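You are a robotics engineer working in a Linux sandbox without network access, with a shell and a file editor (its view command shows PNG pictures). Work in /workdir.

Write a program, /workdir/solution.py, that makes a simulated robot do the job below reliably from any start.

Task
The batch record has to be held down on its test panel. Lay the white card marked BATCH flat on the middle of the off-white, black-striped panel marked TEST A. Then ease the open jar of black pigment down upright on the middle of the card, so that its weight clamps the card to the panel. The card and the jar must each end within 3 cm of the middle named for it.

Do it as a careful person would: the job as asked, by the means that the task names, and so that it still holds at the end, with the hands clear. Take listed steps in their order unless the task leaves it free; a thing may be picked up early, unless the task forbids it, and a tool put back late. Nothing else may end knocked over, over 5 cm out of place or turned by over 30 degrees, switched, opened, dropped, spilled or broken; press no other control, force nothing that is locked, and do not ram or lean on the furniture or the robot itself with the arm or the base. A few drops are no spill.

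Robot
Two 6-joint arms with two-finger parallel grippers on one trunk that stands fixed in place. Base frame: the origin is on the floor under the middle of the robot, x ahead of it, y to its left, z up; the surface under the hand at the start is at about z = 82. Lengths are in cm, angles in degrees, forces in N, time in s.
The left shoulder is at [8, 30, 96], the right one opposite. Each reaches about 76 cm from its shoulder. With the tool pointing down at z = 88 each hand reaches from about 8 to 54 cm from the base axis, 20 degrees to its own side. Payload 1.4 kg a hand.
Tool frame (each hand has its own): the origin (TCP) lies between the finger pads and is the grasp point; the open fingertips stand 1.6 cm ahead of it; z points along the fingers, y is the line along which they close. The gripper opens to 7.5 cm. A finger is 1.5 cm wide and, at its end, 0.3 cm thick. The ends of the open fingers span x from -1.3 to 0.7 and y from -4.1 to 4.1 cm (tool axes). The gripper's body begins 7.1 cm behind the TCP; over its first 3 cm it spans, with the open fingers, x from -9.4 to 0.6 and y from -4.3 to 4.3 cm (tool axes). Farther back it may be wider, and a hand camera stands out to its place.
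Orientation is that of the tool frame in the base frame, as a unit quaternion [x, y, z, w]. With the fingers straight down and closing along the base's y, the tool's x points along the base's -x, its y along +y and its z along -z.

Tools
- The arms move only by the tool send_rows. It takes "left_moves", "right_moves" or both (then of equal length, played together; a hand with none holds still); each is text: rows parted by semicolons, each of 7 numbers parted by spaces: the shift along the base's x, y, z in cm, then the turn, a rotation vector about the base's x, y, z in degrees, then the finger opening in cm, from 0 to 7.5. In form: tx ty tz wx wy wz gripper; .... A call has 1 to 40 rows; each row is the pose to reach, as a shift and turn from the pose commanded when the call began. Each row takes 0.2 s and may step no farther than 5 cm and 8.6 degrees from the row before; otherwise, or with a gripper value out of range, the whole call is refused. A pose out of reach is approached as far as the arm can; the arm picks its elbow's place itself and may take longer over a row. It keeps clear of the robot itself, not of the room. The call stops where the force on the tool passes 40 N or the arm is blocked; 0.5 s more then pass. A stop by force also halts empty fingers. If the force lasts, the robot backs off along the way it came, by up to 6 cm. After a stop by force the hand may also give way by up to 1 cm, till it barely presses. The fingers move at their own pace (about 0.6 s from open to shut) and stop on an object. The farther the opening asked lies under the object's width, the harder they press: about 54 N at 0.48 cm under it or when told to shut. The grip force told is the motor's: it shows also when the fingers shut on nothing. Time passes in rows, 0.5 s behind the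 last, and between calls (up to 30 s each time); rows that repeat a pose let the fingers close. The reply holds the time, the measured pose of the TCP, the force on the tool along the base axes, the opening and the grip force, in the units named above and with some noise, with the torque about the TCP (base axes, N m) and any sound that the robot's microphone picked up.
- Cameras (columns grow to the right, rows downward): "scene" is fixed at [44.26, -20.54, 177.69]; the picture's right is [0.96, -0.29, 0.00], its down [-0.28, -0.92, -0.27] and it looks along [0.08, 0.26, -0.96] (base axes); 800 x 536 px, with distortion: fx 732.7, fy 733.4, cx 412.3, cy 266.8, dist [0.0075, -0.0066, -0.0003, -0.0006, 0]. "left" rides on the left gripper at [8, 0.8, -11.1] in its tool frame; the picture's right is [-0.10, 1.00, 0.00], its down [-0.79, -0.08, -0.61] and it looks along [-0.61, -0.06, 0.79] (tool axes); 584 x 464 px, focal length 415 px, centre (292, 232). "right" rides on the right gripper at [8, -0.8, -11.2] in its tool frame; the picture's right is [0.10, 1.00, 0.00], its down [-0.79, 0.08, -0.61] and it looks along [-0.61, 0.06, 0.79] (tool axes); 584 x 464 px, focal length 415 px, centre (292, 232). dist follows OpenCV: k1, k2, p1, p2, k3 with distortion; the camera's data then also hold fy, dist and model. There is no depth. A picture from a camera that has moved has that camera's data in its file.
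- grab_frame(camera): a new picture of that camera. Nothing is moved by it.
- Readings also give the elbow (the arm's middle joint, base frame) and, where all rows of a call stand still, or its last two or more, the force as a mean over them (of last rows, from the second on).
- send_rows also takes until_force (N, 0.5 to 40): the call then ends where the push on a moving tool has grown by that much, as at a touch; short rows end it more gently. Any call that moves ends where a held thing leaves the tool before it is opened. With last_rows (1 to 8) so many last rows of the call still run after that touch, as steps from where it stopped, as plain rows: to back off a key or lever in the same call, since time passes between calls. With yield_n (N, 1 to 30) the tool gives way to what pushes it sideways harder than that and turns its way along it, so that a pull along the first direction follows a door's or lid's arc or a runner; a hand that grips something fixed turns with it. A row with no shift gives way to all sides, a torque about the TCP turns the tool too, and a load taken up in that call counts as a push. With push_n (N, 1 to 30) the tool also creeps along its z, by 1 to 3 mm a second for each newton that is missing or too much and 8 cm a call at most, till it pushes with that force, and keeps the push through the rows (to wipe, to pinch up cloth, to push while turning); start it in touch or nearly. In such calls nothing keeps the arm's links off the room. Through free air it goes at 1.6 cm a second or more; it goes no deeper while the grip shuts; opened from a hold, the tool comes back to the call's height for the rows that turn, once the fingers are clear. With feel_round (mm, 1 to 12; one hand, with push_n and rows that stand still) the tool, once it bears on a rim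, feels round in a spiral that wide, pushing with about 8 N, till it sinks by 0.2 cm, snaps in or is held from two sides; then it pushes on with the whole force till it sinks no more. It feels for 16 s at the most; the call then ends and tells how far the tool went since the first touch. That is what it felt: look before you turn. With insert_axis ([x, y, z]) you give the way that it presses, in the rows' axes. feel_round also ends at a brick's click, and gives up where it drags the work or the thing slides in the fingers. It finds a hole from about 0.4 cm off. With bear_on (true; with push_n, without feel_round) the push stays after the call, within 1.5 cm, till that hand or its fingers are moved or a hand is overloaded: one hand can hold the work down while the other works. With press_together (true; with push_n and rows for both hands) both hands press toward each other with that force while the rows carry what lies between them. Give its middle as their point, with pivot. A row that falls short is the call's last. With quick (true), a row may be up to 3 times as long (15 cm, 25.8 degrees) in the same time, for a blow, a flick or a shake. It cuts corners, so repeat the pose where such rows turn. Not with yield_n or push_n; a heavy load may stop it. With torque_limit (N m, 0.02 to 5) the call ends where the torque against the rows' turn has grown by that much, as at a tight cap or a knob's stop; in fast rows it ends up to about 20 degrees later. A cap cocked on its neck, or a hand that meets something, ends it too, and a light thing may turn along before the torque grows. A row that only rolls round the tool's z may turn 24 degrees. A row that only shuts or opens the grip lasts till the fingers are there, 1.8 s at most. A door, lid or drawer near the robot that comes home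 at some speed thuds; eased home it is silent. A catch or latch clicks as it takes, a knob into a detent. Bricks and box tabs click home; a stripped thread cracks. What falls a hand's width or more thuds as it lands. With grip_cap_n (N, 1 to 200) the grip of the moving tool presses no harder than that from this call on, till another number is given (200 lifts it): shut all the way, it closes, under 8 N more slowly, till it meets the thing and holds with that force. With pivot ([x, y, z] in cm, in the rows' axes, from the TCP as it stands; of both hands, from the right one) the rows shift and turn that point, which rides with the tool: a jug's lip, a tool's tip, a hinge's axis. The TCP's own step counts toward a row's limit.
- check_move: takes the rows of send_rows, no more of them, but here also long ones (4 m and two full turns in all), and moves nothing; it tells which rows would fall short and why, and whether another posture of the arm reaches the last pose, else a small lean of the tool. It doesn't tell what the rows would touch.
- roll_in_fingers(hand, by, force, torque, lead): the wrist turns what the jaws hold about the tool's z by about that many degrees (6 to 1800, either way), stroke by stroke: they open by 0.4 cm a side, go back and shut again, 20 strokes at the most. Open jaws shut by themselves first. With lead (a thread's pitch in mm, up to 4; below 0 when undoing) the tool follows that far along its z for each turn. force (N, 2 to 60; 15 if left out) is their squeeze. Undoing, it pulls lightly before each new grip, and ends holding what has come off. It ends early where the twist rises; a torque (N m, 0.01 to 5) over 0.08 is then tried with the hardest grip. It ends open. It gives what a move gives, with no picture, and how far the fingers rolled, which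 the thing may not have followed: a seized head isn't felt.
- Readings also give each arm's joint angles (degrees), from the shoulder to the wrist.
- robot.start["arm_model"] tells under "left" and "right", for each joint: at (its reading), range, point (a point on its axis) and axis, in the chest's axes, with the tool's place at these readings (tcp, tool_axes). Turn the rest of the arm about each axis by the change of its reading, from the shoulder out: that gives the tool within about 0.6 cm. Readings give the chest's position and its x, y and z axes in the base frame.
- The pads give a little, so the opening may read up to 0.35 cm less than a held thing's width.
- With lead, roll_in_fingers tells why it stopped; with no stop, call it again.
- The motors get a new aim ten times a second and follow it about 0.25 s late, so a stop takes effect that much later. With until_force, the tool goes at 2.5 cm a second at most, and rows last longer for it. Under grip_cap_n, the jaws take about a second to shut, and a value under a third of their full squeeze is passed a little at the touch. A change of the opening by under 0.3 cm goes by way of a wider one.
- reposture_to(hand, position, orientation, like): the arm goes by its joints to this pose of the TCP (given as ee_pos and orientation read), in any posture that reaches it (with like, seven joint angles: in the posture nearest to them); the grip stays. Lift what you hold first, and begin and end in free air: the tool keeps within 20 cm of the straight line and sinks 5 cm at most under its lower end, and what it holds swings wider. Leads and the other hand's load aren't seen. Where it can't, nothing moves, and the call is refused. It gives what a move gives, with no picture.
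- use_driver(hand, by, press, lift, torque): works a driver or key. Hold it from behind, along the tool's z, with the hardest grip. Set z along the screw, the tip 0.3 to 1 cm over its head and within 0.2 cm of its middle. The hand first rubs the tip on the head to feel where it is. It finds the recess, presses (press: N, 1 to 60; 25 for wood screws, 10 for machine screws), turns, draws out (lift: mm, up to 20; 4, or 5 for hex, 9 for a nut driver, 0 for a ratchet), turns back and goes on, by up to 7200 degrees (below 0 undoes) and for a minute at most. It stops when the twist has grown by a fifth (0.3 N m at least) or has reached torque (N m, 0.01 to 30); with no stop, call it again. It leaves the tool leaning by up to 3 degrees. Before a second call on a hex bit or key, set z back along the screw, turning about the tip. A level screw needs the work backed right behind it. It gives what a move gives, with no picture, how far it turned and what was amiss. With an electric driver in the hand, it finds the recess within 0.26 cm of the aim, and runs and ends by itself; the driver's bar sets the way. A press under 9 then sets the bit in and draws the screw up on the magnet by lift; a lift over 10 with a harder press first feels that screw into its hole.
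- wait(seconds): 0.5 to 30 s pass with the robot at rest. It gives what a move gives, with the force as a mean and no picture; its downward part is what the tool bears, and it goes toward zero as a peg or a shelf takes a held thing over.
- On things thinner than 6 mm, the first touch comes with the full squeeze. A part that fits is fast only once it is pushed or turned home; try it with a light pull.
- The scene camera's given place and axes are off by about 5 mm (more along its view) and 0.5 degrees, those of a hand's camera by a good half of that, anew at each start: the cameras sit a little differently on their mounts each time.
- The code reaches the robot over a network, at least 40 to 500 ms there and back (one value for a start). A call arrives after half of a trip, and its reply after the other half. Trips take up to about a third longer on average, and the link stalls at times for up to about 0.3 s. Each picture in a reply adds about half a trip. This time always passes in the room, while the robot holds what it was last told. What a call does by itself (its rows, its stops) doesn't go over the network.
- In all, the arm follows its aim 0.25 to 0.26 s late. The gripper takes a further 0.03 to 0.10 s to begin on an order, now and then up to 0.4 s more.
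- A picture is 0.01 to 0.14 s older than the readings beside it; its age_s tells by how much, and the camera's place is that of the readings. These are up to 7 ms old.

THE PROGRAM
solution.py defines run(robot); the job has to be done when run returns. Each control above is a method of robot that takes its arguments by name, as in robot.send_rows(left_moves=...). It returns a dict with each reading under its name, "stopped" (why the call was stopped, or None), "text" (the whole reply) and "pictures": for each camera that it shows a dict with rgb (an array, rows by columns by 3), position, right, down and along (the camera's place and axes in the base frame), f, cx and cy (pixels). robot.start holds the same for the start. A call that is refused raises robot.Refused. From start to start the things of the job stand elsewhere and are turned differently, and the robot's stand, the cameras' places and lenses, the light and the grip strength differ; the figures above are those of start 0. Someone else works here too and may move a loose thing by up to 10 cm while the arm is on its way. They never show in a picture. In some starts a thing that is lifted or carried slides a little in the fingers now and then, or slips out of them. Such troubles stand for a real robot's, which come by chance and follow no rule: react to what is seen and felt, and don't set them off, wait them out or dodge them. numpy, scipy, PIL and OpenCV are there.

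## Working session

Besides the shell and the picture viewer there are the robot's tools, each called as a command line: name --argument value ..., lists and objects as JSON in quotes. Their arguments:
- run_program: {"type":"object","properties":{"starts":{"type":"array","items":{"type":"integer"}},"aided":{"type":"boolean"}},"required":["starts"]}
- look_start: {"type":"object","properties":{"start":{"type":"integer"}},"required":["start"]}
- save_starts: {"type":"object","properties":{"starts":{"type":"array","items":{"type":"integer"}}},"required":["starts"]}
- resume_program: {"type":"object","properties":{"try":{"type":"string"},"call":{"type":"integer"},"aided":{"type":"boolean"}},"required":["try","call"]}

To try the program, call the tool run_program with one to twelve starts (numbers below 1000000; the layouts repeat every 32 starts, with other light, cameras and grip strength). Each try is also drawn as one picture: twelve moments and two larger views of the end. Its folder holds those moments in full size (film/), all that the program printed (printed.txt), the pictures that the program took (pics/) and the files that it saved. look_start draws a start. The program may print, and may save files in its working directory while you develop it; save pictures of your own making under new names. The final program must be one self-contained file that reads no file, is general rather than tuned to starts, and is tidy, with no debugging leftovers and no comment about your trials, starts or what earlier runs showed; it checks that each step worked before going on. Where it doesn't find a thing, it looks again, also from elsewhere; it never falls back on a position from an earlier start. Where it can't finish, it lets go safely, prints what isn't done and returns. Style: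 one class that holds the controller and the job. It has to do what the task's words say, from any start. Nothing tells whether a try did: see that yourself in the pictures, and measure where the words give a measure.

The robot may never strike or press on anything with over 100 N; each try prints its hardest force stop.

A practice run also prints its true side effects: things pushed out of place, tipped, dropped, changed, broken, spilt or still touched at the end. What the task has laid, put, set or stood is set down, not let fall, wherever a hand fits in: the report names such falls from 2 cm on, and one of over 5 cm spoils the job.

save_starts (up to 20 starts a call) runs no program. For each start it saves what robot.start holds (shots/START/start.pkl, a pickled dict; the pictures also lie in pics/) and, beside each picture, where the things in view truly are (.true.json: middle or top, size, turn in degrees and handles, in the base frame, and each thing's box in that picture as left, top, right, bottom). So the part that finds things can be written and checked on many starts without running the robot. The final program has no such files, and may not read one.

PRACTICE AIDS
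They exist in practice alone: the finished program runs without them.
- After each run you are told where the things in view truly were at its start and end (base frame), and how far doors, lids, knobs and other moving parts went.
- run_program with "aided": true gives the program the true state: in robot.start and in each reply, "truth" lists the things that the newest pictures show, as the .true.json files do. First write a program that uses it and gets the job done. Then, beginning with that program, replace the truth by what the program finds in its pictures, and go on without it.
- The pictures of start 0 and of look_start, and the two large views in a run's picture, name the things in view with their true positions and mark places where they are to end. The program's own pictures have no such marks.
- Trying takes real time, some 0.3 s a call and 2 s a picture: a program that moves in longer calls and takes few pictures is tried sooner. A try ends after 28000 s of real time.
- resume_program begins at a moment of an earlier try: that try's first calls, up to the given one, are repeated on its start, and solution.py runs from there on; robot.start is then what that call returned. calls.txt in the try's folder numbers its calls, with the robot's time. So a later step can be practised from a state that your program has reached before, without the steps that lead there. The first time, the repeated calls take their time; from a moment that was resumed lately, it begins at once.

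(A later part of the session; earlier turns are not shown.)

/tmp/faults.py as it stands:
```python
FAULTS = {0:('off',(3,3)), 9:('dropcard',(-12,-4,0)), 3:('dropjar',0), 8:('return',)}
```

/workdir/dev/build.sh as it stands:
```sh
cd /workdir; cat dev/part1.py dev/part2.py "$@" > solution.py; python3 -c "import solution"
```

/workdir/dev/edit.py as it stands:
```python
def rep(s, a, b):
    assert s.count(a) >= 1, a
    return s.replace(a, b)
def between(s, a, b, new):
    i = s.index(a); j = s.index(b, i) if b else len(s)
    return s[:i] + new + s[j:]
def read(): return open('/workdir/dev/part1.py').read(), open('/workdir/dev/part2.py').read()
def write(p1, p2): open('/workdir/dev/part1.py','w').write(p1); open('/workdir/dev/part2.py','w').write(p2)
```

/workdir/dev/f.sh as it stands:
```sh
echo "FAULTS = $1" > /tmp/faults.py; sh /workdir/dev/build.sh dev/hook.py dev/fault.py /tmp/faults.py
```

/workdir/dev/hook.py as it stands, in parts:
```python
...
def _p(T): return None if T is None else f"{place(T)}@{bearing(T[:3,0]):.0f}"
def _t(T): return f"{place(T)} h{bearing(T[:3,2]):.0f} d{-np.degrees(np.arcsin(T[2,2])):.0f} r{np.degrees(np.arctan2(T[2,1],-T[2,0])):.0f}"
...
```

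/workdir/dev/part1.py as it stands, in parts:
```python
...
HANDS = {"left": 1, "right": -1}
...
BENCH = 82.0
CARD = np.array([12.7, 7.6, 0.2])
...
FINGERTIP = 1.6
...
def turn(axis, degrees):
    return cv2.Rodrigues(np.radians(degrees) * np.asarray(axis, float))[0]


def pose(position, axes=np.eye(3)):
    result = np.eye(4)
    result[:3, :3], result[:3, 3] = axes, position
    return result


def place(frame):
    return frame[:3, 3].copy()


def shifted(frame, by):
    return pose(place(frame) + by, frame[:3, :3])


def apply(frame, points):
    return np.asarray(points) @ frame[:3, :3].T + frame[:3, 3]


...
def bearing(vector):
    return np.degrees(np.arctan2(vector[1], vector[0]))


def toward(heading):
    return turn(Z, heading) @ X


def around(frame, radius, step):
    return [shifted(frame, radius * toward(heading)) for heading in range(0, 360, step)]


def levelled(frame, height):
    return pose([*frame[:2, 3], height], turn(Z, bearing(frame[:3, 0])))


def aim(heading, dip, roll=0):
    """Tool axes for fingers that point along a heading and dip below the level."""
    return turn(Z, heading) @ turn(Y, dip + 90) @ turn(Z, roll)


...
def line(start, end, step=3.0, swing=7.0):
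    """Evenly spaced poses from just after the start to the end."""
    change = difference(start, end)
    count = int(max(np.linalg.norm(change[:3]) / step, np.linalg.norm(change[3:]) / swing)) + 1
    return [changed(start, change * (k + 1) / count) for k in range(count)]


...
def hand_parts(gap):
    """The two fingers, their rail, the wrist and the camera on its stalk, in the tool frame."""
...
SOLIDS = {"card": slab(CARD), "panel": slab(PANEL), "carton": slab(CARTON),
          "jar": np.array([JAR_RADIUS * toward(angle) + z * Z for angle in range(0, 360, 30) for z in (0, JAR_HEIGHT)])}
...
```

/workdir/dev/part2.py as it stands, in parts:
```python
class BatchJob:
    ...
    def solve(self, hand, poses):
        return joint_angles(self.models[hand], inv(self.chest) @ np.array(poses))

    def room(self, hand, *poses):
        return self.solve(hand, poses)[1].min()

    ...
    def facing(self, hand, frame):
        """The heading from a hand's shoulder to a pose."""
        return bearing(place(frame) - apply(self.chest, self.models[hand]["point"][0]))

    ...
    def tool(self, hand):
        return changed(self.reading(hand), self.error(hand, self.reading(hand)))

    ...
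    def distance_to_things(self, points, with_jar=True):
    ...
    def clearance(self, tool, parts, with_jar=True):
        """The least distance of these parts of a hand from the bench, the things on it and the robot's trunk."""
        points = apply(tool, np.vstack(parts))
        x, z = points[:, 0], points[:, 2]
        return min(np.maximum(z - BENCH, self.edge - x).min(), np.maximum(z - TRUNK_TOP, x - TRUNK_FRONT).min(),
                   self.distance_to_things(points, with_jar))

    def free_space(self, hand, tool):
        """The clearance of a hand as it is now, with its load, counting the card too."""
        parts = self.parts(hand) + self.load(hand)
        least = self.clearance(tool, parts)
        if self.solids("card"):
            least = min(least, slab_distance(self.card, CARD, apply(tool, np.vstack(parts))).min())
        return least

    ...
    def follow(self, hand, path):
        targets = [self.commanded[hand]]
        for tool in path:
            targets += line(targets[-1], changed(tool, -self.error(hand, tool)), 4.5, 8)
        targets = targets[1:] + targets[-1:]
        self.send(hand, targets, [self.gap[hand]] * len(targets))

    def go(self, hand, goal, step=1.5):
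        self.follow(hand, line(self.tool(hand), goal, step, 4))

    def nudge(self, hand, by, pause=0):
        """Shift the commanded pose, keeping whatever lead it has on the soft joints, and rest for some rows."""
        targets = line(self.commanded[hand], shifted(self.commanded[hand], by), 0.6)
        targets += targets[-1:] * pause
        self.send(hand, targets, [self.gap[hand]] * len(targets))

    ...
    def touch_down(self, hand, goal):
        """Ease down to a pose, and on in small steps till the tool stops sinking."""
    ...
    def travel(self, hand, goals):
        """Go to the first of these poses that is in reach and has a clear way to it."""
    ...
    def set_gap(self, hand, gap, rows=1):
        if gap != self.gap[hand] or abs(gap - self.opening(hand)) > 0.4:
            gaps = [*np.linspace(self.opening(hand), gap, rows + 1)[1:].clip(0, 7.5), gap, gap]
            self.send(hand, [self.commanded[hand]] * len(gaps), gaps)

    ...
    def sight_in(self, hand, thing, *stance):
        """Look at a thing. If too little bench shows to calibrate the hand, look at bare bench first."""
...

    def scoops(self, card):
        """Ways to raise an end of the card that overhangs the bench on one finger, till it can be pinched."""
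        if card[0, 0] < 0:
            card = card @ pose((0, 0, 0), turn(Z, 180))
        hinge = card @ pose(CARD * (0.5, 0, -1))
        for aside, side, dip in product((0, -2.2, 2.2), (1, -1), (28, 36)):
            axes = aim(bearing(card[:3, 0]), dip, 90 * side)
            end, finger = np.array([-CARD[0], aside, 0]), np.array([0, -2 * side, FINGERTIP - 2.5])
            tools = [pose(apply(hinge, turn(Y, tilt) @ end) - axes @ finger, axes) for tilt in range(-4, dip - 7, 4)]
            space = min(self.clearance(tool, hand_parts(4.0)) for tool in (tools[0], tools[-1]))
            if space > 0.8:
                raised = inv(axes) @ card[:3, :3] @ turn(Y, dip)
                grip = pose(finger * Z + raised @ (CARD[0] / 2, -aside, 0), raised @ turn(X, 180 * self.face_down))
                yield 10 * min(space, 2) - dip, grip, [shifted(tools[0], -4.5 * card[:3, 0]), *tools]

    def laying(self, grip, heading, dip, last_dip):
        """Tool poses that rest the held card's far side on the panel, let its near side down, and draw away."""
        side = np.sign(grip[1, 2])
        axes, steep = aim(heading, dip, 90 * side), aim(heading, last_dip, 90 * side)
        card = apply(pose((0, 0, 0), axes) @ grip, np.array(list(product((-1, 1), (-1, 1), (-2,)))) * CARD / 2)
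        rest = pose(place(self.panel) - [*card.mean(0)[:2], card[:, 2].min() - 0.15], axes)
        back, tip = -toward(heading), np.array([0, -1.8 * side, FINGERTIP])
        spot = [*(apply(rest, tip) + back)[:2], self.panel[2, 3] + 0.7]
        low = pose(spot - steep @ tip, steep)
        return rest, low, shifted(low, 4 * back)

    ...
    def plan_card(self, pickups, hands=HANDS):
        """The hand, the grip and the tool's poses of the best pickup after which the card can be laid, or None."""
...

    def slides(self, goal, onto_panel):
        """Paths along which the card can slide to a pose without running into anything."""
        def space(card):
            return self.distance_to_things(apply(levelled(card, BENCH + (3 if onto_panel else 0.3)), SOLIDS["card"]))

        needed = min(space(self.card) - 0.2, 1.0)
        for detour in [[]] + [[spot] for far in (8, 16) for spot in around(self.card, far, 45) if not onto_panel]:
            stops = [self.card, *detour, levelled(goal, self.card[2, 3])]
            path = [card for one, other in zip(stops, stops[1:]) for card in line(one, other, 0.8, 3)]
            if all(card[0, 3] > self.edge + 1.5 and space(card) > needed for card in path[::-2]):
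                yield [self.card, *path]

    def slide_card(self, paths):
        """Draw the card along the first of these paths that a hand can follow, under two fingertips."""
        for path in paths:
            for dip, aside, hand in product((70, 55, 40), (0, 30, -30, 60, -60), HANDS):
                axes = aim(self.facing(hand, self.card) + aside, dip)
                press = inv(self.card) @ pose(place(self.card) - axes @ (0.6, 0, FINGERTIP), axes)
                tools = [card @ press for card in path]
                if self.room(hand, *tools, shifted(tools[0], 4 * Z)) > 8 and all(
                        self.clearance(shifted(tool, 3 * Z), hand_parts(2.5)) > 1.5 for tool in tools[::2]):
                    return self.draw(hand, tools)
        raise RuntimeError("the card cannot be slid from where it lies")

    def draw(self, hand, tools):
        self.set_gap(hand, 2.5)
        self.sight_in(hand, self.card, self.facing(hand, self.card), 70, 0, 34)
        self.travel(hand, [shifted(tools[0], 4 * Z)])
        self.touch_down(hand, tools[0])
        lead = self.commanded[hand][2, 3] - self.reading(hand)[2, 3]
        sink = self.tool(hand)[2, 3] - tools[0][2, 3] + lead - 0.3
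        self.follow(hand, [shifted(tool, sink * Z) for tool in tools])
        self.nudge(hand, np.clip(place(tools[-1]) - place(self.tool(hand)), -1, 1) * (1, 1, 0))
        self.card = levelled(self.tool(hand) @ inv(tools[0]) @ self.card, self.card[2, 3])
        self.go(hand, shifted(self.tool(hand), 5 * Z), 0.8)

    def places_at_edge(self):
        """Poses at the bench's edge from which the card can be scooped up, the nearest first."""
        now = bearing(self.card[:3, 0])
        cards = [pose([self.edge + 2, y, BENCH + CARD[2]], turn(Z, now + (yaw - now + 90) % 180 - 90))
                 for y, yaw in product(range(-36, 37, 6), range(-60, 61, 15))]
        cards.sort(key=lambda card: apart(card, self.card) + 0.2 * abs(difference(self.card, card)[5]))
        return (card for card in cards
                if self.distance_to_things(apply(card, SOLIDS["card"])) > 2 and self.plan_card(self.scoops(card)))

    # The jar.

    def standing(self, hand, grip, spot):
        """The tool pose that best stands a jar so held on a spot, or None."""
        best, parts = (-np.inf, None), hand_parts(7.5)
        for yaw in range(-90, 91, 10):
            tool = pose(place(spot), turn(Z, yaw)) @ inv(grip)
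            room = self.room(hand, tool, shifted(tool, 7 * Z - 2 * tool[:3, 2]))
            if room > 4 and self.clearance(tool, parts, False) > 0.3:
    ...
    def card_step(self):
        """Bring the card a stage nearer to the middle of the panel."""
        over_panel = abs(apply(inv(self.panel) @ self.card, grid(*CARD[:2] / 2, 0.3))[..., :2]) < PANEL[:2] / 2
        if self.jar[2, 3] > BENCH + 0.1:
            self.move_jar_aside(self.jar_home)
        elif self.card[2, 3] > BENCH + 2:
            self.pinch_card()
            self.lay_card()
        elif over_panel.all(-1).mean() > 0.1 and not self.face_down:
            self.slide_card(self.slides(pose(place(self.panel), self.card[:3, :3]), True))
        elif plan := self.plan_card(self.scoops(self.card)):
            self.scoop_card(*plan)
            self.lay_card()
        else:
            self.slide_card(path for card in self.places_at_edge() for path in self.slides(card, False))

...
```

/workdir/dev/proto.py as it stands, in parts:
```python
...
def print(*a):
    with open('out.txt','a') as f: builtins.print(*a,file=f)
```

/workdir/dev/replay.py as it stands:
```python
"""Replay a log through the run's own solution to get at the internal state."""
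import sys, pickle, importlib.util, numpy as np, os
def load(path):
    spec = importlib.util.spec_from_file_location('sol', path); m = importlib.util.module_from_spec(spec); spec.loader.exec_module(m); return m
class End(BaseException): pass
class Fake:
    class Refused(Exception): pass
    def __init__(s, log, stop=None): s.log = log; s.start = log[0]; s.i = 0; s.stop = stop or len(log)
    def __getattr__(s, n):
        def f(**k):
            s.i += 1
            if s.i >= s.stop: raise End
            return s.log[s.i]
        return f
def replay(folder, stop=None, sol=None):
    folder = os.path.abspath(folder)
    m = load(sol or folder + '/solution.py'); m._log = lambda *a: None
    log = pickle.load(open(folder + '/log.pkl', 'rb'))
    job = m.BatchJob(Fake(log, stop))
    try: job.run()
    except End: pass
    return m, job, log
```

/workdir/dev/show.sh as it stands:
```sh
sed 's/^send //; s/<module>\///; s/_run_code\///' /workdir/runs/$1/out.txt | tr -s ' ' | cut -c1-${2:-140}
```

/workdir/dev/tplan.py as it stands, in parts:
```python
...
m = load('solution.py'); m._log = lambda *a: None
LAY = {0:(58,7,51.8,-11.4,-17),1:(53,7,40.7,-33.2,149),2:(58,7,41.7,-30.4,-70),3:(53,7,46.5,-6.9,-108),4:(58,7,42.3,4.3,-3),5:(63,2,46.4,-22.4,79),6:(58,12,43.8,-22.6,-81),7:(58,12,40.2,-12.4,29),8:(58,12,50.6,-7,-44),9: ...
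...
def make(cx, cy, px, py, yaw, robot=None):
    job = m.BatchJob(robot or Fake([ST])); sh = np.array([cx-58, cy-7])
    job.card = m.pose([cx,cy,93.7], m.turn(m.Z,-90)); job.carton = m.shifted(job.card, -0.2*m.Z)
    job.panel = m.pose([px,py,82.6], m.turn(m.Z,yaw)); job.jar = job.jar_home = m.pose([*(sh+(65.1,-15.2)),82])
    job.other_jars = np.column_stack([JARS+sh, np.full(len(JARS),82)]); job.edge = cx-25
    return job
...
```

```bash
cd /workdir && sh dev/show.sh 016_start64 130 | grep -E 'draw|find_card' | head -24; echo; sh dev/show.sh 016_start137 130 | sed -n '/FAULT/,$p' | grep -vE 'search|park|find_jar|find_panel' | head -64
```

```text
find_card True [59.09 6.59 93.7 ]@-90
find_card True [59.2 6.53 93.76]@-90
find_card True [55.43 -9.16 82.8 ]@-109
slide_card/draw/set_gap 75.0 r [ 28.11 -54.91 103.5 ] h-47 d71 r1 lag[ 0.07 0.09 -0.43] gap 2.48 Fz -2.4 
slide_card/draw/travel 84.2 r [55.7 -9.18 89.31] h23 d69 r-0 lag[ 0.26 -0.02 0.87] gap 2.48 Fz 2.4 
draw/touch_down/go 87.0 r [55.62 -9.16 85.64] h23 d69 r-0 lag[ 0.18 -0.01 0.6 ] gap 2.48 Fz 2.1 
draw/touch_down/nudge 88.1 r [55.68 -9.16 85.51] h23 d69 r-0 lag[0.24 0. 0.82] gap 2.48 Fz 1.7 
draw/touch_down/nudge 89.1 r [55.65 -9.17 85.21] h23 d69 r-0 lag[ 0.21 -0.02 0.87] gap 2.48 Fz 1.1 
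draw/touch_down/nudge 90.1 r [55.68 -9.1 84.82] h23 d69 r-0 lag[0.23 0.05 0.83] gap 2.48 Fz 2.2 
draw/touch_down/nudge 91.2 r [55.65 -9.14 84.75] h23 d69 r-0 lag[0.2 0.01 1.11] gap 2.5 Fz 4.9 
card_step/slide_card/draw 93.5 r [ 54.48 -10.71 84.69] h23 d65 r0 lag[1.87 1.26 1.31] gap 2.48 Fz 2.4 
slide_card/draw/nudge 94.9 r [ 53.41 -11.8 84.68] h23 d65 r-0 lag[1.79 1.18 1.31] gap 2.48 Fz 2.7 
slide_card/draw/go 97.3 r [ 53.15 -11.81 88.51] h23 d66 r0 lag[-0.28 -0.03 -1.05] gap 2.48 Fz -1.8 
find_card True [ 53.75 -10.92 82.8 ]@-109
find_card True [ 53.75 -10.92 82.8 ]@-109
find_card False [ 53.75 -10.92 82.8 ]@-109

FAULT ('dropcard', (-12, -4, 0))
card_step/_/go 41.1 r [45.46 -3. 96.06] h75 d1 r91 lag[ 0.18 0.22 -0.5 ] gap 0.12 Fz -1.5 
RAW None 0.0 ['time_s: 44.9']
lay_card/look_at/travel 50.4 r [ 37.75 -19.07 98.56] h60 d40 r90 lag[0.32 0.25 0.05] gap 0.0 Fz 0.3 
calibrate [ 0.15 -0. -0.5 -1.22 -0.73 0.36]
find_again/look_past/travel 54.8 r [ 38. -15.3 91.12] h59 d17 r89 lag[ 0.29 -0.18 0.22] gap 0.0 Fz 1.2 
find_card True [44.01 -0.23 82.2 ]@-91
find_card True [44.01 -0.23 82.2 ]@-91
slide_card/draw/set_gap 67.4 l [ 28. 54.85 103.98] h49 d71 r1 lag[-0. -0.15 -0.02] gap 2.52 Fz 0.4 
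sight_in/look_at/travel 72.7 l [34.05 8.46 98.07] h-39 d70 r-0 lag[ 0.09 -0.06 0.19] gap 2.52 Fz 2.2 
calibrate [-0.21 0.02 0.48 -1.01 -1.95 2.1 ]
slide_card/draw/travel 76.3 l [43.71 0.28 88.19] h-37 d70 r1 lag[-0.32 0.51 0.31] gap 2.52 Fz 0.0 
draw/touch_down/go 78.7 l [44.16 -0.22 85.31] h-38 d69 r0 lag[0.13 0.01 0.82] gap 2.52 Fz 1.6 
draw/touch_down/nudge 79.6 l [44.22 -0.21 84.95] h-37 d69 r1 lag[0.19 0.02 0.81] gap 2.52 Fz 1.6 
draw/touch_down/nudge 80.4 l [44.17 -0.25 84.52] h-37 d69 r1 lag[ 0.14 -0.01 0.73] gap 2.52 Fz 0.9 
draw/touch_down/nudge 81.2 l [44.22 -0.29 84.36] h-37 d69 r1 lag[ 0.18 -0.05 0.92] gap 2.52 Fz 2.9 
draw/touch_down/nudge 82.0 l [44.24 -0.27 84.34] h-38 d69 r1 lag[ 0.2 -0.03 1.25] gap 2.52 Fz 5.7 
draw/touch_down/nudge 82.8 l [44.24 -0.3 84.29] h-38 d69 r1 lag[ 0.2 -0.06 1.55] gap 2.5 Fz 5.8 
card_step/slide_card/draw 86.7 l [38.2 3.96 84.24] h-60 d64 r8 lag[ 2.58 -2.06 1.72] gap 2.5 Fz 4.9 
slide_card/draw/nudge 87.9 l [36.96 4.97 84.23] h-61 d64 r7 lag[ 2.34 -2.04 1.73] gap 2.5 Fz 3.7 
slide_card/draw/go 90.1 l [36.73 5.03 88.55] h-62 d65 r6 lag[-0.24 0.06 -0.65] gap 2.52 Fz -2.6 
find_card True [37.69 4.36 82.2 ]@-98
sight_in/look_at/travel 104.2 l [27.65 13.01 97.75] h-39 d70 r0 lag[-0.07 -0.18 -0.1 ] gap 2.52 Fz 0.4 
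calibrate [-0.23 0.02 0.44 -0.92 -1.9 2.1 ]
slide_card/draw/travel 107.3 l [37.4 4.69 87.89] h-39 d70 r-0 lag[-0.31 0.34 0.02] gap 2.52 Fz -0.4 
draw/touch_down/go 109.6 l [37.74 4.38 85.2 ] h-39 d70 r-0 lag[0.04 0.03 0.71] gap 2.52 Fz 1.5 
draw/touch_down/nudge 110.4 l [37.73 4.47 84.71] h-39 d70 r-0 lag[0.02 0.12 0.57] gap 2.52 Fz 0.4 
draw/touch_down/nudge 111.2 l [37.76 4.37 84.5 ] h-40 d70 r-0 lag[0.05 0.02 0.71] gap 2.52 Fz 1.0 
draw/touch_down/nudge 112.0 l [37.8 4.41 84.29] h-40 d70 r-0 lag[0.09 0.06 0.85] gap 2.52 Fz 3.6 
draw/touch_down/nudge 112.8 l [37.76 4.36 84.26] h-40 d70 r-0 lag[0.05 0.01 1.17] gap 2.52 Fz 4.9 
card_step/slide_card/draw 115.5 l [37.7 4.3 84.32] h-54 d65 r6 lag[ 2.21 -1.71 1.47] gap 2.5 Fz 3.8 
slide_card/draw/nudge 116.7 l [36.7 5.21 84.29] h-55 d65 r6 lag[ 2.2 -1.8 1.46] gap 2.5 Fz 2.4 
slide_card/draw/go 118.9 l [36.41 5.3 88.67] h-56 d66 r5 lag[-0.3 0.09 -0.59] gap 2.52 Fz -2.4 
find_card True [36.56 5.21 82.2 ]@-99
sight_in/look_at/travel 132.9 l [26.38 14.21 97.83] h-39 d70 r-0 lag[-0.21 0.14 -0.03] gap 2.52 Fz 1.5 
calibrate [-0.25 0.05 0.45 -0.95 -2.02 2.18]
slide_card/draw/travel 136.4 l [36.27 5.4 88.05] h-40 d71 r-1 lag[-0.32 0.19 0.18] gap 2.52 Fz -0.8 
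draw/touch_down/go 138.9 l [36.74 5.11 84.99] h-39 d70 r-0 lag[ 0.17 -0.1 0.5 ] gap 2.52 Fz 1.8 
draw/touch_down/nudge 139.7 l [36.82 5.13 84.66] h-39 d70 r0 lag[ 0.24 -0.08 0.52] gap 2.52 Fz 2.7 
draw/touch_down/nudge 140.5 l [36.8 5.09 84.4 ] h-39 d70 r0 lag[ 0.22 -0.12 0.61] gap 2.52 Fz 1.5 
draw/touch_down/nudge 141.3 l [36.82 5.08 84.29] h-39 d70 r0 lag[ 0.24 -0.13 0.85] gap 2.52 Fz 4.1 
card_step/slide_card/draw 144.0 l [37.06 4.83 84.33] h-56 d66 r4 lag[ 1.43 -1.18 1.15] gap 2.52 Fz 3.5 
slide_card/draw/nudge 145.2 l [36.35 5.5 84.3 ] h-56 d65 r5 lag[ 1.72 -1.51 1.13] gap 2.52 Fz 2.9 
slide_card/draw/go 147.4 l [36.08 5.76 88.54] h-57 d66 r4 lag[-0.29 0.26 -0.72] gap 2.52 Fz -2.1 
find_card True [35.96 5.75 82.2 ]@-99
sight_in/look_at/travel 161.6 l [25.98 14.45 97.92] h-39 d70 r0 lag[-0. -0.14 0.07] gap 2.52 Fz 0.6 
calibrate [-0.25 0.04 0.44 -1.02 -1.97 2.18]
slide_card/draw/travel 165.1 l [35.78 6.02 87.84] h-39 d71 r-0 lag[-0.2 0.28 -0.03] gap 2.52 Fz 0.6 
draw/touch_down/go 167.3 l [36.28 5.64 84.99] h-39 d70 r-0 lag[ 0.3 -0.1 0.5] gap 2.52 Fz 2.5 
draw/touch_down/nudge 168.1 l [36.16 5.66 84.54] h-39 d70 r0 lag[ 0.18 -0.08 0.4 ] gap 2.52 Fz 2.8 
draw/touch_down/nudge 168.9 l [36.13 5.76 84.32] h-39 d70 r0 lag[0.14 0.02 0.53] gap 2.52 Fz 2.5 
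draw/touch_down/nudge 169.7 l [36.13 5.73 84.27] h-39 d70 r-0 lag[ 0.14 -0.01 0.83] gap 2.52 Fz 5.1 
card_step/slide_card/draw 172.3 l [36.43 5.43 84.27] h-57 d68 r3 lag[ 0.8 -0.58 1.12] gap 2.52 Fz 4.9 
slide_card/draw/nudge 173.3 l [36.39 5.42 84.29] h-56 d67 r5 lag[ 1.56 -1.14 1.13] gap 2.5 Fz 3.6 
slide_card/draw/go 175.6 l [36.29 5.58 88.59] h-56 d67 r4 lag[-0.12 0.16 -0.67] gap 2.52 Fz -2.9 
find_card True [35.98 5.73 82.2 ]@-99
sight_in/look_at/travel 189.6 l [26. 14.58 97.95] h-39 d70 r0 lag[-0. 0. 0.1] gap 2.52 Fz 0.1 
calibrate [-0.25 0.04 0.46 -0.98 -1.98 2.22]
slide_card/draw/travel 193.1 l [35.73 5.93 88.08] h-39 d70 r0 lag[-0.26 0.21 0.2 ] gap 2.52 Fz 0.6 
draw/touch_down/go 195.6 l [36.1 5.66 85.03] h-39 d70 r0 lag[ 0.11 -0.06 0.55] gap 2.52 Fz 1.5 
draw/touch_down/nudge 196.3 l [36.1 5.65 84.56] h-39 d70 r0 lag[ 0.1 -0.07 0.43] gap 2.52 Fz 1.6 
draw/touch_down/nudge 197.2 l [36.12 5.62 84.3 ] h-39 d70 r0 lag[ 0.12 -0.1 0.52] gap 2.52 Fz 2.1 
draw/touch_down/nudge 198.0 l [36.13 5.63 84.27] h-39 d70 r0 lag[ 0.13 -0.09 0.84] gap 2.52 Fz 4.7 
card_step/slide_card/draw 200.6 l [36.53 5.34 84.31] h-57 d68 r3 lag[ 0.65 -0.66 1.17] gap 2.52 Fz 4.0 
```

View /workdir/runs/016_start137/film.png

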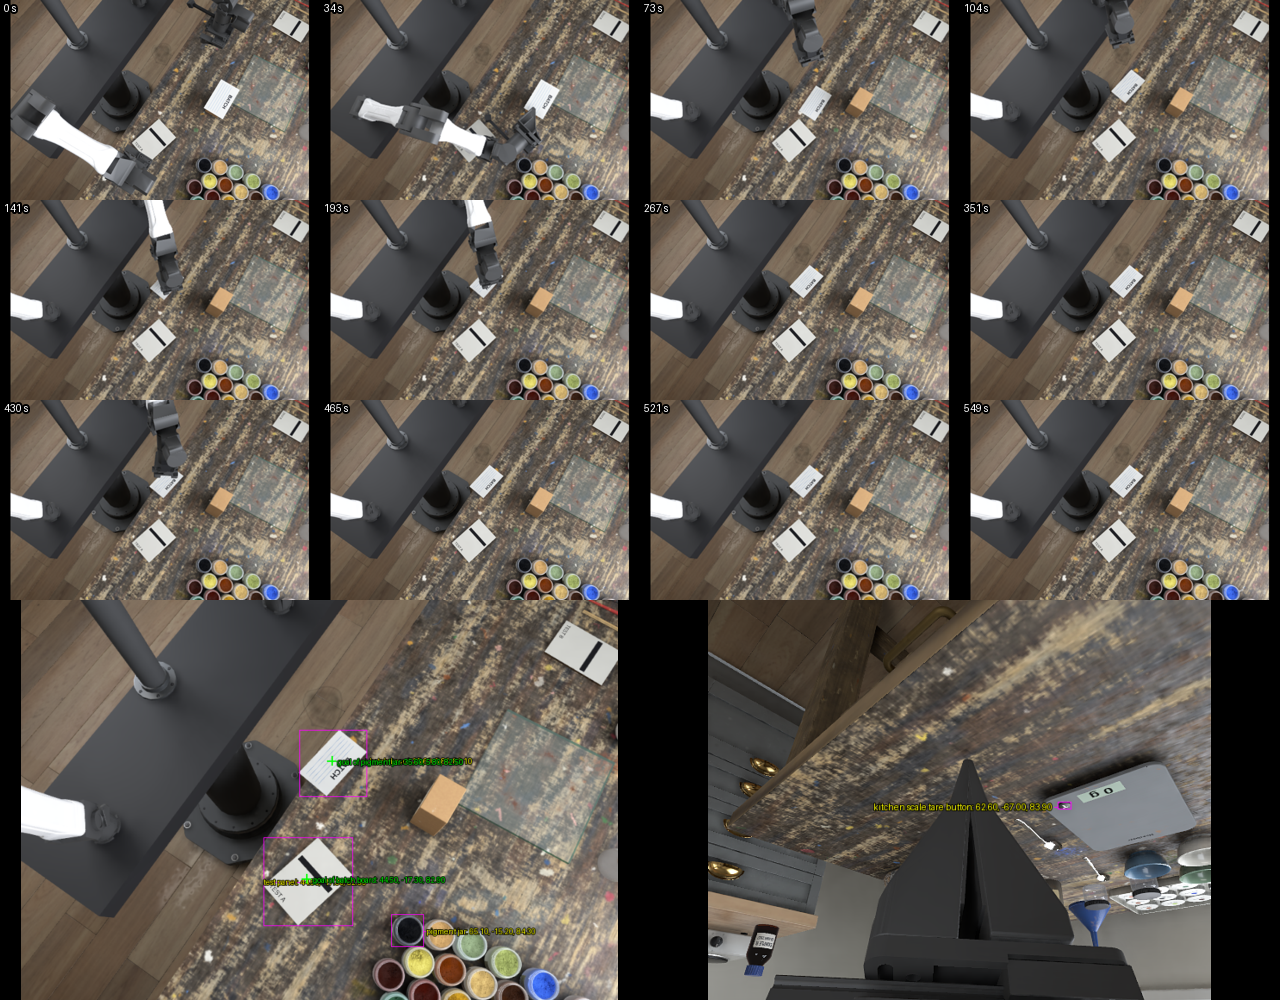

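```bash
cd /workdir/dev && python3 - <<'E'
from edit import *
p1,p2=read()
p2=between(p2,"    def scoops(","    def laying(",'''    def scoops(self, card):
        """Ways to raise a side of the card that overhangs the bench on one finger, till it can be pinched."""
        yaws = [yaw for yaw in range(0, 360, 90) if card[0, :3] @ toward(yaw) > 0.5]
        for yaw, aside, depth, side, dip in product(yaws, (0, -0.3, 0.3), (2.4, 1.5), (1, -1), (28, 36)):
            length, width, thickness = abs(turn(Z, yaw) @ CARD)
            hinge = card @ pose(toward(yaw) * length / 2 - thickness * Z, turn(Z, yaw))
            axes = aim(bearing(hinge[:3, 0]), dip, 90 * side)
            end, finger = np.array([-length, aside * width, 0]), np.array([0, -2 * side, FINGERTIP - depth])
            tilts = np.linspace(np.degrees(-0.9 / length), dip - np.degrees(1.8 / length), 7)
            tools = [pose(apply(hinge, turn(Y, tilt) @ end) - axes @ finger, axes) for tilt in tilts]
            space = min(self.clearance(tool, hand_parts(4.0)) for tool in (tools[0], tools[-1]))
            if space > 0.4:
                raised = pose(finger * Z, inv(axes) @ hinge[:3, :3] @ turn(Y, dip))
                grip = raised @ pose(-end * (0.5, 1, 1), turn(Z, -yaw) @ turn(X, 180 * self.face_down))
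                yield 10 * (min(space, 1.2) + depth) - dip, grip, [shifted(tools[0], -4.5 * hinge[:3, 0]), *tools]

''')
p2=between(p2,"    def slides(","    # The jar.",'''    def slides(self, goal, onto_panel):
        """Paths along which the card can slide to a place, without turning and without running into anything."""
        def space(card):
            return self.distance_to_things(apply(levelled(card, BENCH + (3 if onto_panel else 0.3)), SOLIDS["card"]))

        needed = min(space(self.card) - 0.2, 1.0)
        for detour in [[]] + [[spot] for far in (8, 16) for spot in around(self.card, far, 45) if not onto_panel]:
            stops = [self.card, *detour, shifted(self.card, (place(goal) - place(self.card)) * (1, 1, 0))]
            path = [card for one, other in zip(stops, stops[1:]) for card in line(one, other, 0.8)]
            if all(card[0, 3] > self.edge + 1.2 and space(card) > needed for card in path[::-2]):
                yield [self.card, *path]

    def slide_card(self, paths):
        """Draw the card along the first of these paths that a hand can follow, under the fingertips."""
        for path in paths:
            for dip, aside, hand in product((70, 55, 40), (0, 30, -30, 60, -60), HANDS):
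                axes = aim(self.facing(hand, self.card) + aside, dip)
                tools = [pose(place(card) + X - axes @ (0.6, 0, FINGERTIP), axes) for card in path]
                if self.room(hand, *tools, shifted(tools[0], 4 * Z)) > 8 and all(
                        self.clearance(shifted(tool, 3 * Z), hand_parts(1.0)) > 1.5 for tool in tools[::2]):
                    return self.draw(hand, tools)
        raise RuntimeError("the card cannot be slid from where it lies")

    def draw(self, hand, tools):
        self.set_gap(hand, 1.0)
        self.sight_in(hand, self.card, self.facing(hand, self.card), 70, 0, 34)
        self.travel(hand, [shifted(tools[0], 4 * Z)])
        self.touch_down(hand, tools[0])
        touch = place(self.tool(hand))
        tools = [shifted(tool, touch - place(tools[0])) for tool in tools]
        self.follow(hand, [shifted(tool, -1.1 * Z) for tool in tools])
        for _ in range(5):
            miss = (place(tools[-1]) - place(self.tool(hand))) * (1, 1, 0)
            if np.linalg.norm(miss) > 0.25:
                self.nudge(hand, np.clip(0.8 * miss, -1, 1))
        self.card = shifted(self.card, (place(self.tool(hand)) - touch) * (1, 1, 0))
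        self.go(hand, shifted(self.tool(hand), 5 * Z), 0.8)

    def places_at_edge(self):
        """Places at the bench's edge from which the card can be scooped up, the nearest and safest first."""
        for aside, inside in product(sorted(range(-60, 61, 5), key=abs), (3.0, 2.4, 1.9)):
            card = pose([self.edge + inside, self.card[1, 3] + aside, BENCH + CARD[2]], self.card[:3, :3])
            if self.distance_to_things(apply(card, SOLIDS["card"])) > 2 and self.plan_card(self.scoops(card)):
                yield shifted(card, -0.5 * X)

''')
p2=rep(p2,"self.slides(pose(place(self.panel), self.card[:3, :3]), True)","self.slides(self.panel, True)")
write(p1,p2)
E
cd /workdir; sh dev/f.sh "{0:('off',(-4,-4)), 9:('dropcard',(-12,-4,0)), 3:('weak',), 8:('letgo',)}"; sh dev/show.sh 016_start35 130 | sed -n '/FAULT/,$p' | grep -vE 'search|park' | head -24
```

```text
FAULT ('dropjar', 0)
jar_step/_/go 102.4 r [ 46.17 -15.82 87.66] h-7 d47 r-1 lag[-0.06 -0.08 -0.04] gap 5.22 Fz -1.6 
RAW None 4.7 ['time_s: 105.2']
_/stand_jar/travel 106.4 r [ 46.16 -12.22 87.7 ] h-7 d47 r-1 lag[-0.14 -0.28 -0.18] gap 4.68 Fz -0.1 
_/stand_jar/travel 108.8 r [ 46.25 -18.1 90.16] h-6 d46 r-0 lag[ 0.14 0.12 -0.27] gap 4.68 Fz 0.3 
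stand_jar/touch_down/go 111.2 r [ 46.01 -18.15 88.34] h-6 d46 r-0 lag[-0.09 0.08 0.32] gap 4.68 Fz 1.1 
stand_jar/touch_down/nudge 112.0 r [ 46.05 -18.07 88. ] h-6 d46 r-0 lag[-0.05 0.15 0.33] gap 4.68 Fz 1.3 
stand_jar/touch_down/nudge 112.8 r [ 46.07 -18.03 87.68] h-6 d46 r-0 lag[-0.04 0.19 0.36] gap 4.68 Fz 3.4 
stand_jar/touch_down/nudge 113.8 r [ 46.33 -18.05 87.71] h-6 d45 r0 lag[0.23 0.18 0.73] gap 4.68 Fz 2.0 
_/stand_jar/set_gap 116.2 r [ 46.15 -18.11 87.35] h-6 d46 r0 lag[0.05 0.12 0.37] gap 7.48 Fz 1.4 
_/stand_jar/go 118.2 r [ 44.73 -17.99 95.1 ] h-6 d46 r-0 lag[-0.07 -0.02 -0.65] gap 7.48 Fz -2.4 
find_jar True [ 46.34 -18.18 82. ]@0 18
find_card True [46.74 -4.41 82.8 ]@165
find_panel True [47. -4.57 82.6 ]@-106
sight_in/look_at/travel 131.4 l [39.17 -4.38 95.07] h-59 d70 r1 lag[0.15 0.15 0.15] gap 7.5 Fz -2.9 
calibrate [ 0.19 1.46 -0.53 2.93 2.26 -1.41]
find_again/look_past/travel 135.3 l [38.89 -4.78 88.96] h-59 d52 r1 lag[ 0.15 0.15 -0.47] gap 7.5 Fz 0.3 
find_jar True [ 46.34 -18.18 82. ]@0 18
jar_step/pick_jar/travel 137.9 l [ 43.82 -13.6 87. ] h-60 d50 r0 lag[0.06 0.02 0.6 ] gap 7.5 Fz -0.2 
pick_jar/settle/nudge 139.3 l [ 43.78 -13.69 86.89] h-60 d50 r1 lag[ 0.15 -0.09 1. ] gap 7.5 Fz 2.1 
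pick_jar/settle/nudge 140.7 l [ 43.67 -13.59 86.36] h-60 d51 r1 lag[ 0.13 -0.1 0.85] gap 7.5 Fz 0.7 
jar_step/pick_jar/go 142.9 l [ 46.33 -17.93 85.07] h-60 d50 r1 lag[0.08 0.02 0.68] gap 7.5 Fz -0.2 
pick_jar/settle/nudge 144.3 l [ 46.16 -17.92 84.44] h-60 d50 r1 lag[0.05 0.01 0.61] gap 7.5 Fz 1.6 
pick_jar/take/set_gap 146.5 l [ 46.13 -17.92 84.42] h-60 d50 r0 lag[0.02 0.01 0.59] gap 5.22 Fz 0.7 
```

run_program --starts '[64,137,35,40]'

```text
start 64: the program ran to its end; ended at 162 s after 74 calls; force stops 0; side effects: none; picture: runs/017_start64/film.png
truly, at the start (base frame, cm): batch board middle [58.0, 7.0, 93.6], turned -90.0 degrees; test panel middle [51.8, -11.4, 82.3], turned -17.0 degrees; pigment jar middle [65.1, -15.2, 84.3], turned -35.0 degrees; lid drawer middle [56.0, 30.0, 70.3], slid to 0.0 (shut 0.0, open 36.0); pigment jar middle [66.0, -23.7, 84.3], turned 85.0 degrees; stock carton middle [58.0, 7.0, 87.7], turned -90.0 degrees; pigment jar middle [69.8, -27.9, 84.3], turned 170.0 degrees; pigment jar middle [69.4, -19.0, 84.3], turned -70.0 degrees; grinding plate middle [73.0, 24.0, 82.5], turned -88.0 degrees; pigment jar middle [73.0, -23.3, 84.3], turned -110.0 degrees; pigment jar middle [73.8, -31.8, 84.3], turned -50.0 degrees; pigment jar middle [70.2, -12.9, 84.3], turned -170.0 degrees; pigment jar middle [74.7, -17.2, 84.3], turned -80.0 degrees; pigment jar middle [77.1, -27.2, 84.3], turned -70.0 degrees; test panel middle [68.5, 57.0, 82.3], turned -94.0 degrees; pigment jar middle [78.5, -21.7, 84.3], turned -150.0 degrees
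truly, at the end (base frame, cm): batch board middle [50.8, -13.1, 82.7], turned -110.0 degrees; test panel middle [51.8, -11.4, 82.3], turned -17.0 degrees; pigment jar middle [50.8, -13.1, 85.2], turned -35.0 degrees
truly, parts that move: lid drawer slides from 0 (shut) to 360 (open) mm: 0 at the start, 0 to 0 on the way, 0 at the end
FAULT ('off', (-4, -4))
Done: the card lies 2.0 cm from the panel's middle, the jar 0.3 cm from the card's.

start 137: the program ran to its end; ended at 219 s after 85 calls; force stops 0; side effects: batch card was dropped, not set down; picture: runs/017_start137/film.png
truly, at the start (base frame, cm): batch board middle [58.0, 7.0, 93.6], turned -90.0 degrees; test panel middle [44.5, -17.3, 82.3], turned -15.0 degrees; pigment jar middle [65.1, -15.2, 84.3], turned -35.0 degrees; pigment jar middle [66.0, -23.7, 84.3], turned 85.0 degrees; stock carton middle [58.0, 7.0, 87.7], turned -90.0 degrees; pigment jar middle [69.8, -27.9, 84.3], turned 170.0 degrees; pigment jar middle [69.4, -19.0, 84.3], turned -70.0 degrees; pigment jar middle [73.0, -23.3, 84.3], turned -110.0 degrees; grinding plate middle [73.0, 24.0, 82.5], turned -88.0 degrees; pigment jar middle [70.2, -12.9, 84.3], turned -170.0 degrees; pigment jar middle [74.7, -17.2, 84.3], turned -80.0 degrees; test panel middle [68.5, 57.0, 82.3], turned -94.0 degrees; pigment jar middle [78.5, -21.7, 84.3], turned -150.0 degrees; pigment jar middle [75.8, -11.4, 84.3], turned 170.0 degrees; pigment jar middle [80.3, -16.3, 84.3], turned -50.0 degrees
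truly, at the end (base frame, cm): batch board middle [35.7, -1.1, 82.1], turned -97.0 degrees; test panel middle [44.5, -17.3, 82.3], turned -15.0 degrees; pigment jar middle [65.1, -15.2, 84.3], turned -35.0 degrees; kitchen scale tare button middle [62.6, -67.0, 83.9], slid to -0.0 (shut 0.0, open 0.2)
truly, parts that move: kitchen scale tare button slides from 0 (shut) to 2 (open) mm: -0 at the start, -0 to -0 on the way, -0 at the end
FAULT ('dropcard', (-12, -4, 0))
Setback: the card is not in the fingers.
Setback: the right hand has no clear way.
Setback: the right hand has no clear way.
Setback: the right hand has no clear way.
Setback: the right hand has no clear way.
Not done: the card is not seen to lie on the middle of the panel.
Not done: the jar is not seen to stand on the middle of the card.

start 35: the program ran to its end; ended at 123 s after 59 calls; force stops 0; side effects: none; picture: runs/017_start35/film.png
truly, at the start (base frame, cm): batch board middle [53.0, 7.0, 93.6], turned -90.0 degrees; test panel middle [46.5, -6.9, 82.3], turned -108.0 degrees; pigment jar middle [60.1, -15.2, 84.3], turned -35.0 degrees; pigment jar middle [61.0, -23.7, 84.3], turned 85.0 degrees; pigment jar middle [64.8, -27.9, 84.3], turned 170.0 degrees; stock carton middle [53.0, 7.0, 87.7], turned -90.0 degrees; pigment jar middle [64.4, -19.0, 84.3], turned -70.0 degrees; grinding plate middle [68.0, 24.0, 82.5], turned -88.0 degrees; pigment jar middle [68.0, -23.3, 84.3], turned -110.0 degrees; pigment jar middle [68.8, -31.8, 84.3], turned -50.0 degrees; pigment jar middle [65.2, -12.9, 84.3], turned -170.0 degrees; pigment jar middle [72.1, -27.2, 84.3], turned -70.0 degrees; pigment jar middle [69.7, -17.2, 84.3], turned -80.0 degrees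; pigment jar middle [73.5, -21.7, 84.3], turned -150.0 degrees; pigment jar middle [75.2, -31.8, 84.3], turned 10.0 degrees; pigment jar middle [70.8, -11.4, 84.3], turned 170.0 degrees
truly, at the end (base frame, cm): batch board middle [46.2, -6.6, 82.7], turned 162.0 degrees; test panel middle [46.5, -6.9, 82.3], turned -108.0 degrees; pigment jar middle [46.3, -6.4, 85.2], turned -35.0 degrees; kitchen scale tare button middle [57.6, -67.0, 83.9], slid to -0.0 (shut 0.0, open 0.2); paper drawer middle [51.0, -70.0, 70.3], slid to 0.0 (shut 0.0, open 36.0); kitchen scale middle [66.5, -62.0, 82.9], turned -93.0 degrees
truly, parts that move: kitchen scale tare button slides from 0 (shut) to 2 (open) mm: -0 at the start, -0 to -0 on the way, -0 at the end; paper drawer slides from 0 (shut) to 360 (open) mm: 0 at the start, 0 to 0 on the way, 0 at the end
FAULT ('weak',)
Done: the card lies 0.4 cm from the panel's middle, the jar 0.3 cm from the card's.

start 40: the program ran to its end; ended at 160 s after 84 calls; force stops 0; side effects: none; picture: runs/017_start40/film.png
truly, at the start (base frame, cm): batch board middle [58.0, 12.0, 93.6], turned -90.0 degrees; test panel middle [50.6, -7.0, 82.3], turned -44.0 degrees; pigment jar middle [65.1, -10.2, 84.3], turned -35.0 degrees; stock carton middle [58.0, 12.0, 87.7], turned -90.0 degrees; pigment jar middle [66.0, -18.7, 84.3], turned 85.0 degrees; pigment jar middle [69.8, -22.9, 84.3], turned 170.0 degrees; pigment jar middle [69.4, -14.0, 84.3], turned -70.0 degrees; grinding plate middle [73.0, 29.0, 82.5], turned -88.0 degrees; pigment jar middle [73.0, -18.3, 84.3], turned -110.0 degrees; pigment jar middle [70.2, -7.9, 84.3], turned -170.0 degrees; pigment jar middle [74.7, -12.2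, 84.3], turned -80.0 degrees; pigment jar middle [78.5, -16.7, 84.3], turned -150.0 degrees; pigment jar middle [75.8, -6.4, 84.3], turned 170.0 degrees; test panel middle [68.5, 62.0, 82.3], turned -94.0 degrees; pigment jar middle [80.3, -11.3, 84.3], turned -50.0 degrees
truly, at the end (base frame, cm): batch board middle [49.6, -5.5, 82.7], turned -139.0 degrees; test panel middle [50.6, -7.0, 82.3], turned -45.0 degrees; pigment jar middle [49.9, -5.1, 85.2], turned -35.0 degrees; kitchen scale tare button middle [62.6, -62.0, 83.9], slid to -0.0 (shut 0.0, open 0.2); paper drawer middle [56.0, -65.0, 70.3], slid to 0.0 (shut 0.0, open 36.0)
truly, parts that move: kitchen scale tare button slides from 0 (shut) to 2 (open) mm: -0 at the start, -0 to -0 on the way, -0 at the end; paper drawer slides from 0 (shut) to 360 (open) mm: 0 at the start, 0 to 0 on the way, 0 at the end
FAULT ('letgo',)
Setback: injected.
Done: the card lies 1.9 cm from the panel's middle, the jar 0.4 cm from the card's.
```

```bash
cd /workdir && sh dev/show.sh 017_start137 130 | sed -n '/FAULT/,$p' | grep -vE 'search|park|find_jar|find_panel|touch_down' | head -24; grep RAW runs/017_start35/out.txt; sh dev/show.sh 017_start64 130 | grep -E 'draw|find_card' | tail -12; cat > dev/tscoop.py <<'E'
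from tplan import *
job = make(*LAY[9]); job.edge=33.5
job.card = m.pose([36.1,-1.1,82.2], m.turn(m.Z,-97))
hand, grip, tools = job.plan_card(job.scoops(job.card))
print(hand)
for t in tools: print(m._t(t), job.room(hand,t), job.clearance(t, m.hand_parts(4.0)), job.solve(hand,[t])[0])
t=m.shifted(tools[0], (m.place(tools[0]) - m.place(tools[1])) / 3 + m.Z); print(job.room(hand,t), job.free_space(hand,t))
E
python3 dev/tscoop.py
```

```text
FAULT ('dropcard', (-12, -4, 0))
card_step/_/go 41.6 r [45.3 -2.97 95.85] h75 d1 r91 lag[ 0.16 0.19 -0.49] gap 0.12 Fz -1.9 
RAW None 0.0 ['time_s: 45.4']
lay_card/look_at/travel 50.9 r [ 37.62 -19.08 98.44] h61 d40 r91 lag[ 0.19 0.24 -0.07] gap 0.0 Fz -0.8 
calibrate [ 0.17 -0. -0.49 -1.22 -0.74 0.37]
find_again/look_past/travel 55.3 r [ 37.87 -15.26 91.05] h59 d17 r89 lag[ 0.26 -0.21 0.16] gap 0.0 Fz 3.1 
find_card True [43.39 -1.05 82.2 ]@-99
find_card True [43.39 -1.05 82.2 ]@-99
slide_card/draw/set_gap 68.1 l [ 28.05 54.87 103.98] h49 d70 r1 lag[ 0.05 -0.13 -0.02] gap 1.01 Fz 2.5 
sight_in/look_at/travel 73.4 l [33.56 7.85 98.25] h-40 d69 r-0 lag[ 0.04 -0.07 0.37] gap 1.01 Fz 2.2 
calibrate [-0.2 -0.01 0.47 -1.06 -1.77 2.17]
slide_card/draw/travel 77.0 l [44.21 -0.83 88.3 ] h-39 d70 r1 lag[-0.19 0.22 0.42] gap 1.01 Fz 0.0 
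card_step/slide_card/draw 86.5 l [38.44 -1.98 84.29] h-37 d66 r2 lag[ 1.82 -0.78 1.06] gap 1.01 Fz 2.3 
slide_card/draw/nudge 87.5 l [37.37 -1.58 84.3 ] h-38 d66 r2 lag[ 1.75 -0.97 1.08] gap 1.01 Fz 1.6 
slide_card/draw/nudge 88.5 l [36.78 -1.34 84.29] h-38 d66 r1 lag[ 1.76 -1. 1.07] gap 1.01 Fz 2.8 
slide_card/draw/go 90.7 l [36.78 -1.13 88.36] h-37 d67 r2 lag[-0.01 0.21 -0.9 ] gap 1.01 Fz -2.2 
find_card True [37.75 -1. 82.2 ]@-97
sight_in/look_at/travel 105.4 l [28.68 8.89 97.8 ] h-45 d71 r-0 lag[ 0.04 0.15 -0.05] gap 1.01 Fz 1.7 
calibrate [-0.13 0.02 0.35 -1.06 -1.94 2.18]
slide_card/draw/travel 108.8 l [38.7 -0.59 88.09] h-44 d70 r1 lag[-0.06 0.41 0.21] gap 1.01 Fz -0.5 
card_step/slide_card/draw 116.1 l [38.31 -1.43 84.28] h-39 d67 r5 lag[ 1.79 -0.31 1.13] gap 0.98 Fz 3.4 
slide_card/draw/nudge 117.1 l [37.37 -1.61 84.27] h-40 d66 r4 lag[ 1.86 -0.69 1.12] gap 0.98 Fz 2.3 
slide_card/draw/nudge 118.1 l [36.8 -1.51 84.25] h-41 d66 r3 lag[ 1.97 -0.95 1.1 ] gap 0.98 Fz 2.5 
slide_card/draw/nudge 119.0 l [36.54 -1.35 84.23] h-41 d65 r3 lag[ 1.93 -1.08 1.08] gap 1.01 Fz 2.6 
RAW None 5.28 ['time_s: 103.2']
RAW None 5.22 ['time_s: 104.0']
slide_card/draw/travel 83.0 r [ 49.05 -16.22 88.7 ] h19 d70 r1 lag[-0.47 -0.12 0.29] gap 1.0 Fz -0.2 
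draw/touch_down/go 85.7 r [ 49.68 -16.06 85.59] h19 d69 r1 lag[0.16 0.04 0.57] gap 1.0 Fz 2.0 
draw/touch_down/nudge 86.7 r [ 49.69 -16.06 85.24] h19 d69 r1 lag[0.16 0.04 0.57] gap 1.0 Fz 2.7 
draw/touch_down/nudge 87.7 r [ 49.68 -16.04 84.94] h19 d69 r1 lag[0.15 0.06 0.62] gap 1.0 Fz 2.2 
draw/touch_down/nudge 88.7 r [ 49.71 -16.07 84.66] h19 d69 r1 lag[0.18 0.03 0.69] gap 1.0 Fz 2.0 
draw/touch_down/nudge 89.7 r [ 49.72 -16.08 84.64] h19 d69 r1 lag[0.19 0.02 1.02] gap 1.0 Fz 2.2 
card_step/slide_card/draw 92.5 r [ 53.93 -12.43 84.75] h17 d70 r-1 lag[ 0.1 -0.47 1.29] gap 1.0 Fz 2.4 
slide_card/draw/nudge 93.5 r [ 53.95 -12.16 84.74] h17 d69 r-1 lag[ 0.19 -0.59 1.27] gap 1.0 Fz 2.3 
slide_card/draw/go 95.9 r [ 53.74 -12.39 88.52] h16 d70 r-2 lag[-0.23 -0.24 -1.09] gap 1.0 Fz -2.3 
find_card True [ 51.6 -13.66 82.8 ]@-110
find_card True [ 51.6 -13.66 82.8 ]@-110
find_card False [ 51.6 -13.66 82.8 ]@-110Traceback (most recent call last):
  File "/workdir/dev/tscoop.py", line 4, in <module>
    hand, grip, tools = job.plan_card(job.scoops(job.card))
    ^^^^^^^^^^^^^^^^^
TypeError: cannot unpack non-iterable NoneType object
```

```bash
cd /workdir && sh dev/show.sh 017_start137 130 | sed -n '/119.0 l/,$p' | grep -vE 'search|park|find_jar|find_panel|touch_down' | head -12; cat > dev/tscoop.py <<'E'
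from replay import *
m, job, log = replay('runs/017_start137')
print(job.edge, m._p(job.card))
hand, grip, tools = job.plan_card(job.scoops(job.card))
print(hand)
for t in tools: print(m._t(t), job.room(hand,t), job.clearance(t, m.hand_parts(4.0)), job.solve(hand,[t])[0])
t=m.shifted(tools[0], (m.place(tools[0]) - m.place(tools[1])) / 3 + m.Z); print(job.room(hand,t), job.free_space(hand,t))
E
python3 dev/tscoop.py | tail -11
```

```text
slide_card/draw/nudge 119.0 l [36.54 -1.35 84.23] h-41 d65 r3 lag[ 1.93 -1.08 1.08] gap 1.01 Fz 2.6 
slide_card/draw/go 121.2 l [36.41 -1.12 88.44] h-41 d66 r3 lag[-0.14 0.23 -0.76] gap 1.01 Fz -2.1 
find_card True [35.99 -1.21 82.2 ]@-97
card_step/scoop_card/set_gap 131.7 r [ 28.13 -55.06 103.99] h-48 d70 r1 lag[ 0.13 -0.06 -0. ] gap 4.01 Fz -1.3 
sight_in/look_at/travel 136.9 r [ 36.87 -10.96 98.24] h43 d70 r-1 lag[-0.07 -0.12 0.4 ] gap 4.01 Fz 1.0 
calibrate [ 0.45 -0.3 -0.2 -0.89 -0.9 0.58]
find_again/look_past/travel 142.0 r [28.24 -3.98 89.03] h-7 d28 r-89 lag[0.06 0.06 0.12] gap 4.01 Fz 2.4 
find_card True [35.99 -1.21 82.2 ]@-97
find_card True [35.99 -1.21 82.2 ]@-97
sight_in/look_at/travel 158.9 r [ 36.83 -10.93 98.29] h43 d69 r-0 lag[-0.11 -0.09 0.45] gap 4.01 Fz 1.2 
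calibrate [ 0.5 -0.33 -0.21 -0.86 -0.85 0.65]
find_again/look_past/travel 164.0 r [28.16 -3.93 89.09] h-7 d28 r-89 lag[-0.02 0.11 0.18] gap 4.01 Fz 1.2 
34.125 [35.99 -1.21 82.2 ]@-97
right
[28.17 -4.04 82.91] h-7 d28 r-90 26.756316671212915 0.9160213515367133 [[ 75.74  33.1  123.68  10.56 151.24 -14.36]]
[32.63 -4.62 82.91] h-7 d28 r-90 29.21093786966358 0.9361967637783479 [[ 68.2   33.14 125.61  -3.81 148.79 -28.67]]
[32.59 -4.61 83.38] h-7 d28 r-90 29.182663721901463 0.9768652460475806 [[ 68.27  32.24 125.53  -2.73 148.82 -28.55]]
[32.58 -4.61 83.85] h-7 d28 r-90 29.174323206826386 0.988886478926716 [[ 68.29  31.36 125.44  -1.73 148.83 -28.51]]
[32.59 -4.61 84.32] h-7 d28 r-90 29.18589243740837 0.9722146958422826 [[ 68.26  30.49 125.32  -0.79 148.81 -28.56]]
[32.64 -4.62 84.79] h-7 d28 r-90 29.217404465198257 0.9269133686854758 [[ 68.19  29.65 125.2    0.07 148.78 -28.69]]
[32.71 -4.63 85.25] h-7 d28 r-90 29.26894633843105 0.853154966165441 [[ 68.07  28.83 125.06   0.85 148.73 -28.9 ]]
[32.81 -4.64 85.71] h-7 d28 r-90 29.340651212157724 0.9247987793589232 [[ 67.9   28.04 124.9    1.55 148.66 -29.2 ]]
26.29384850869485 0.3040183646233814
```

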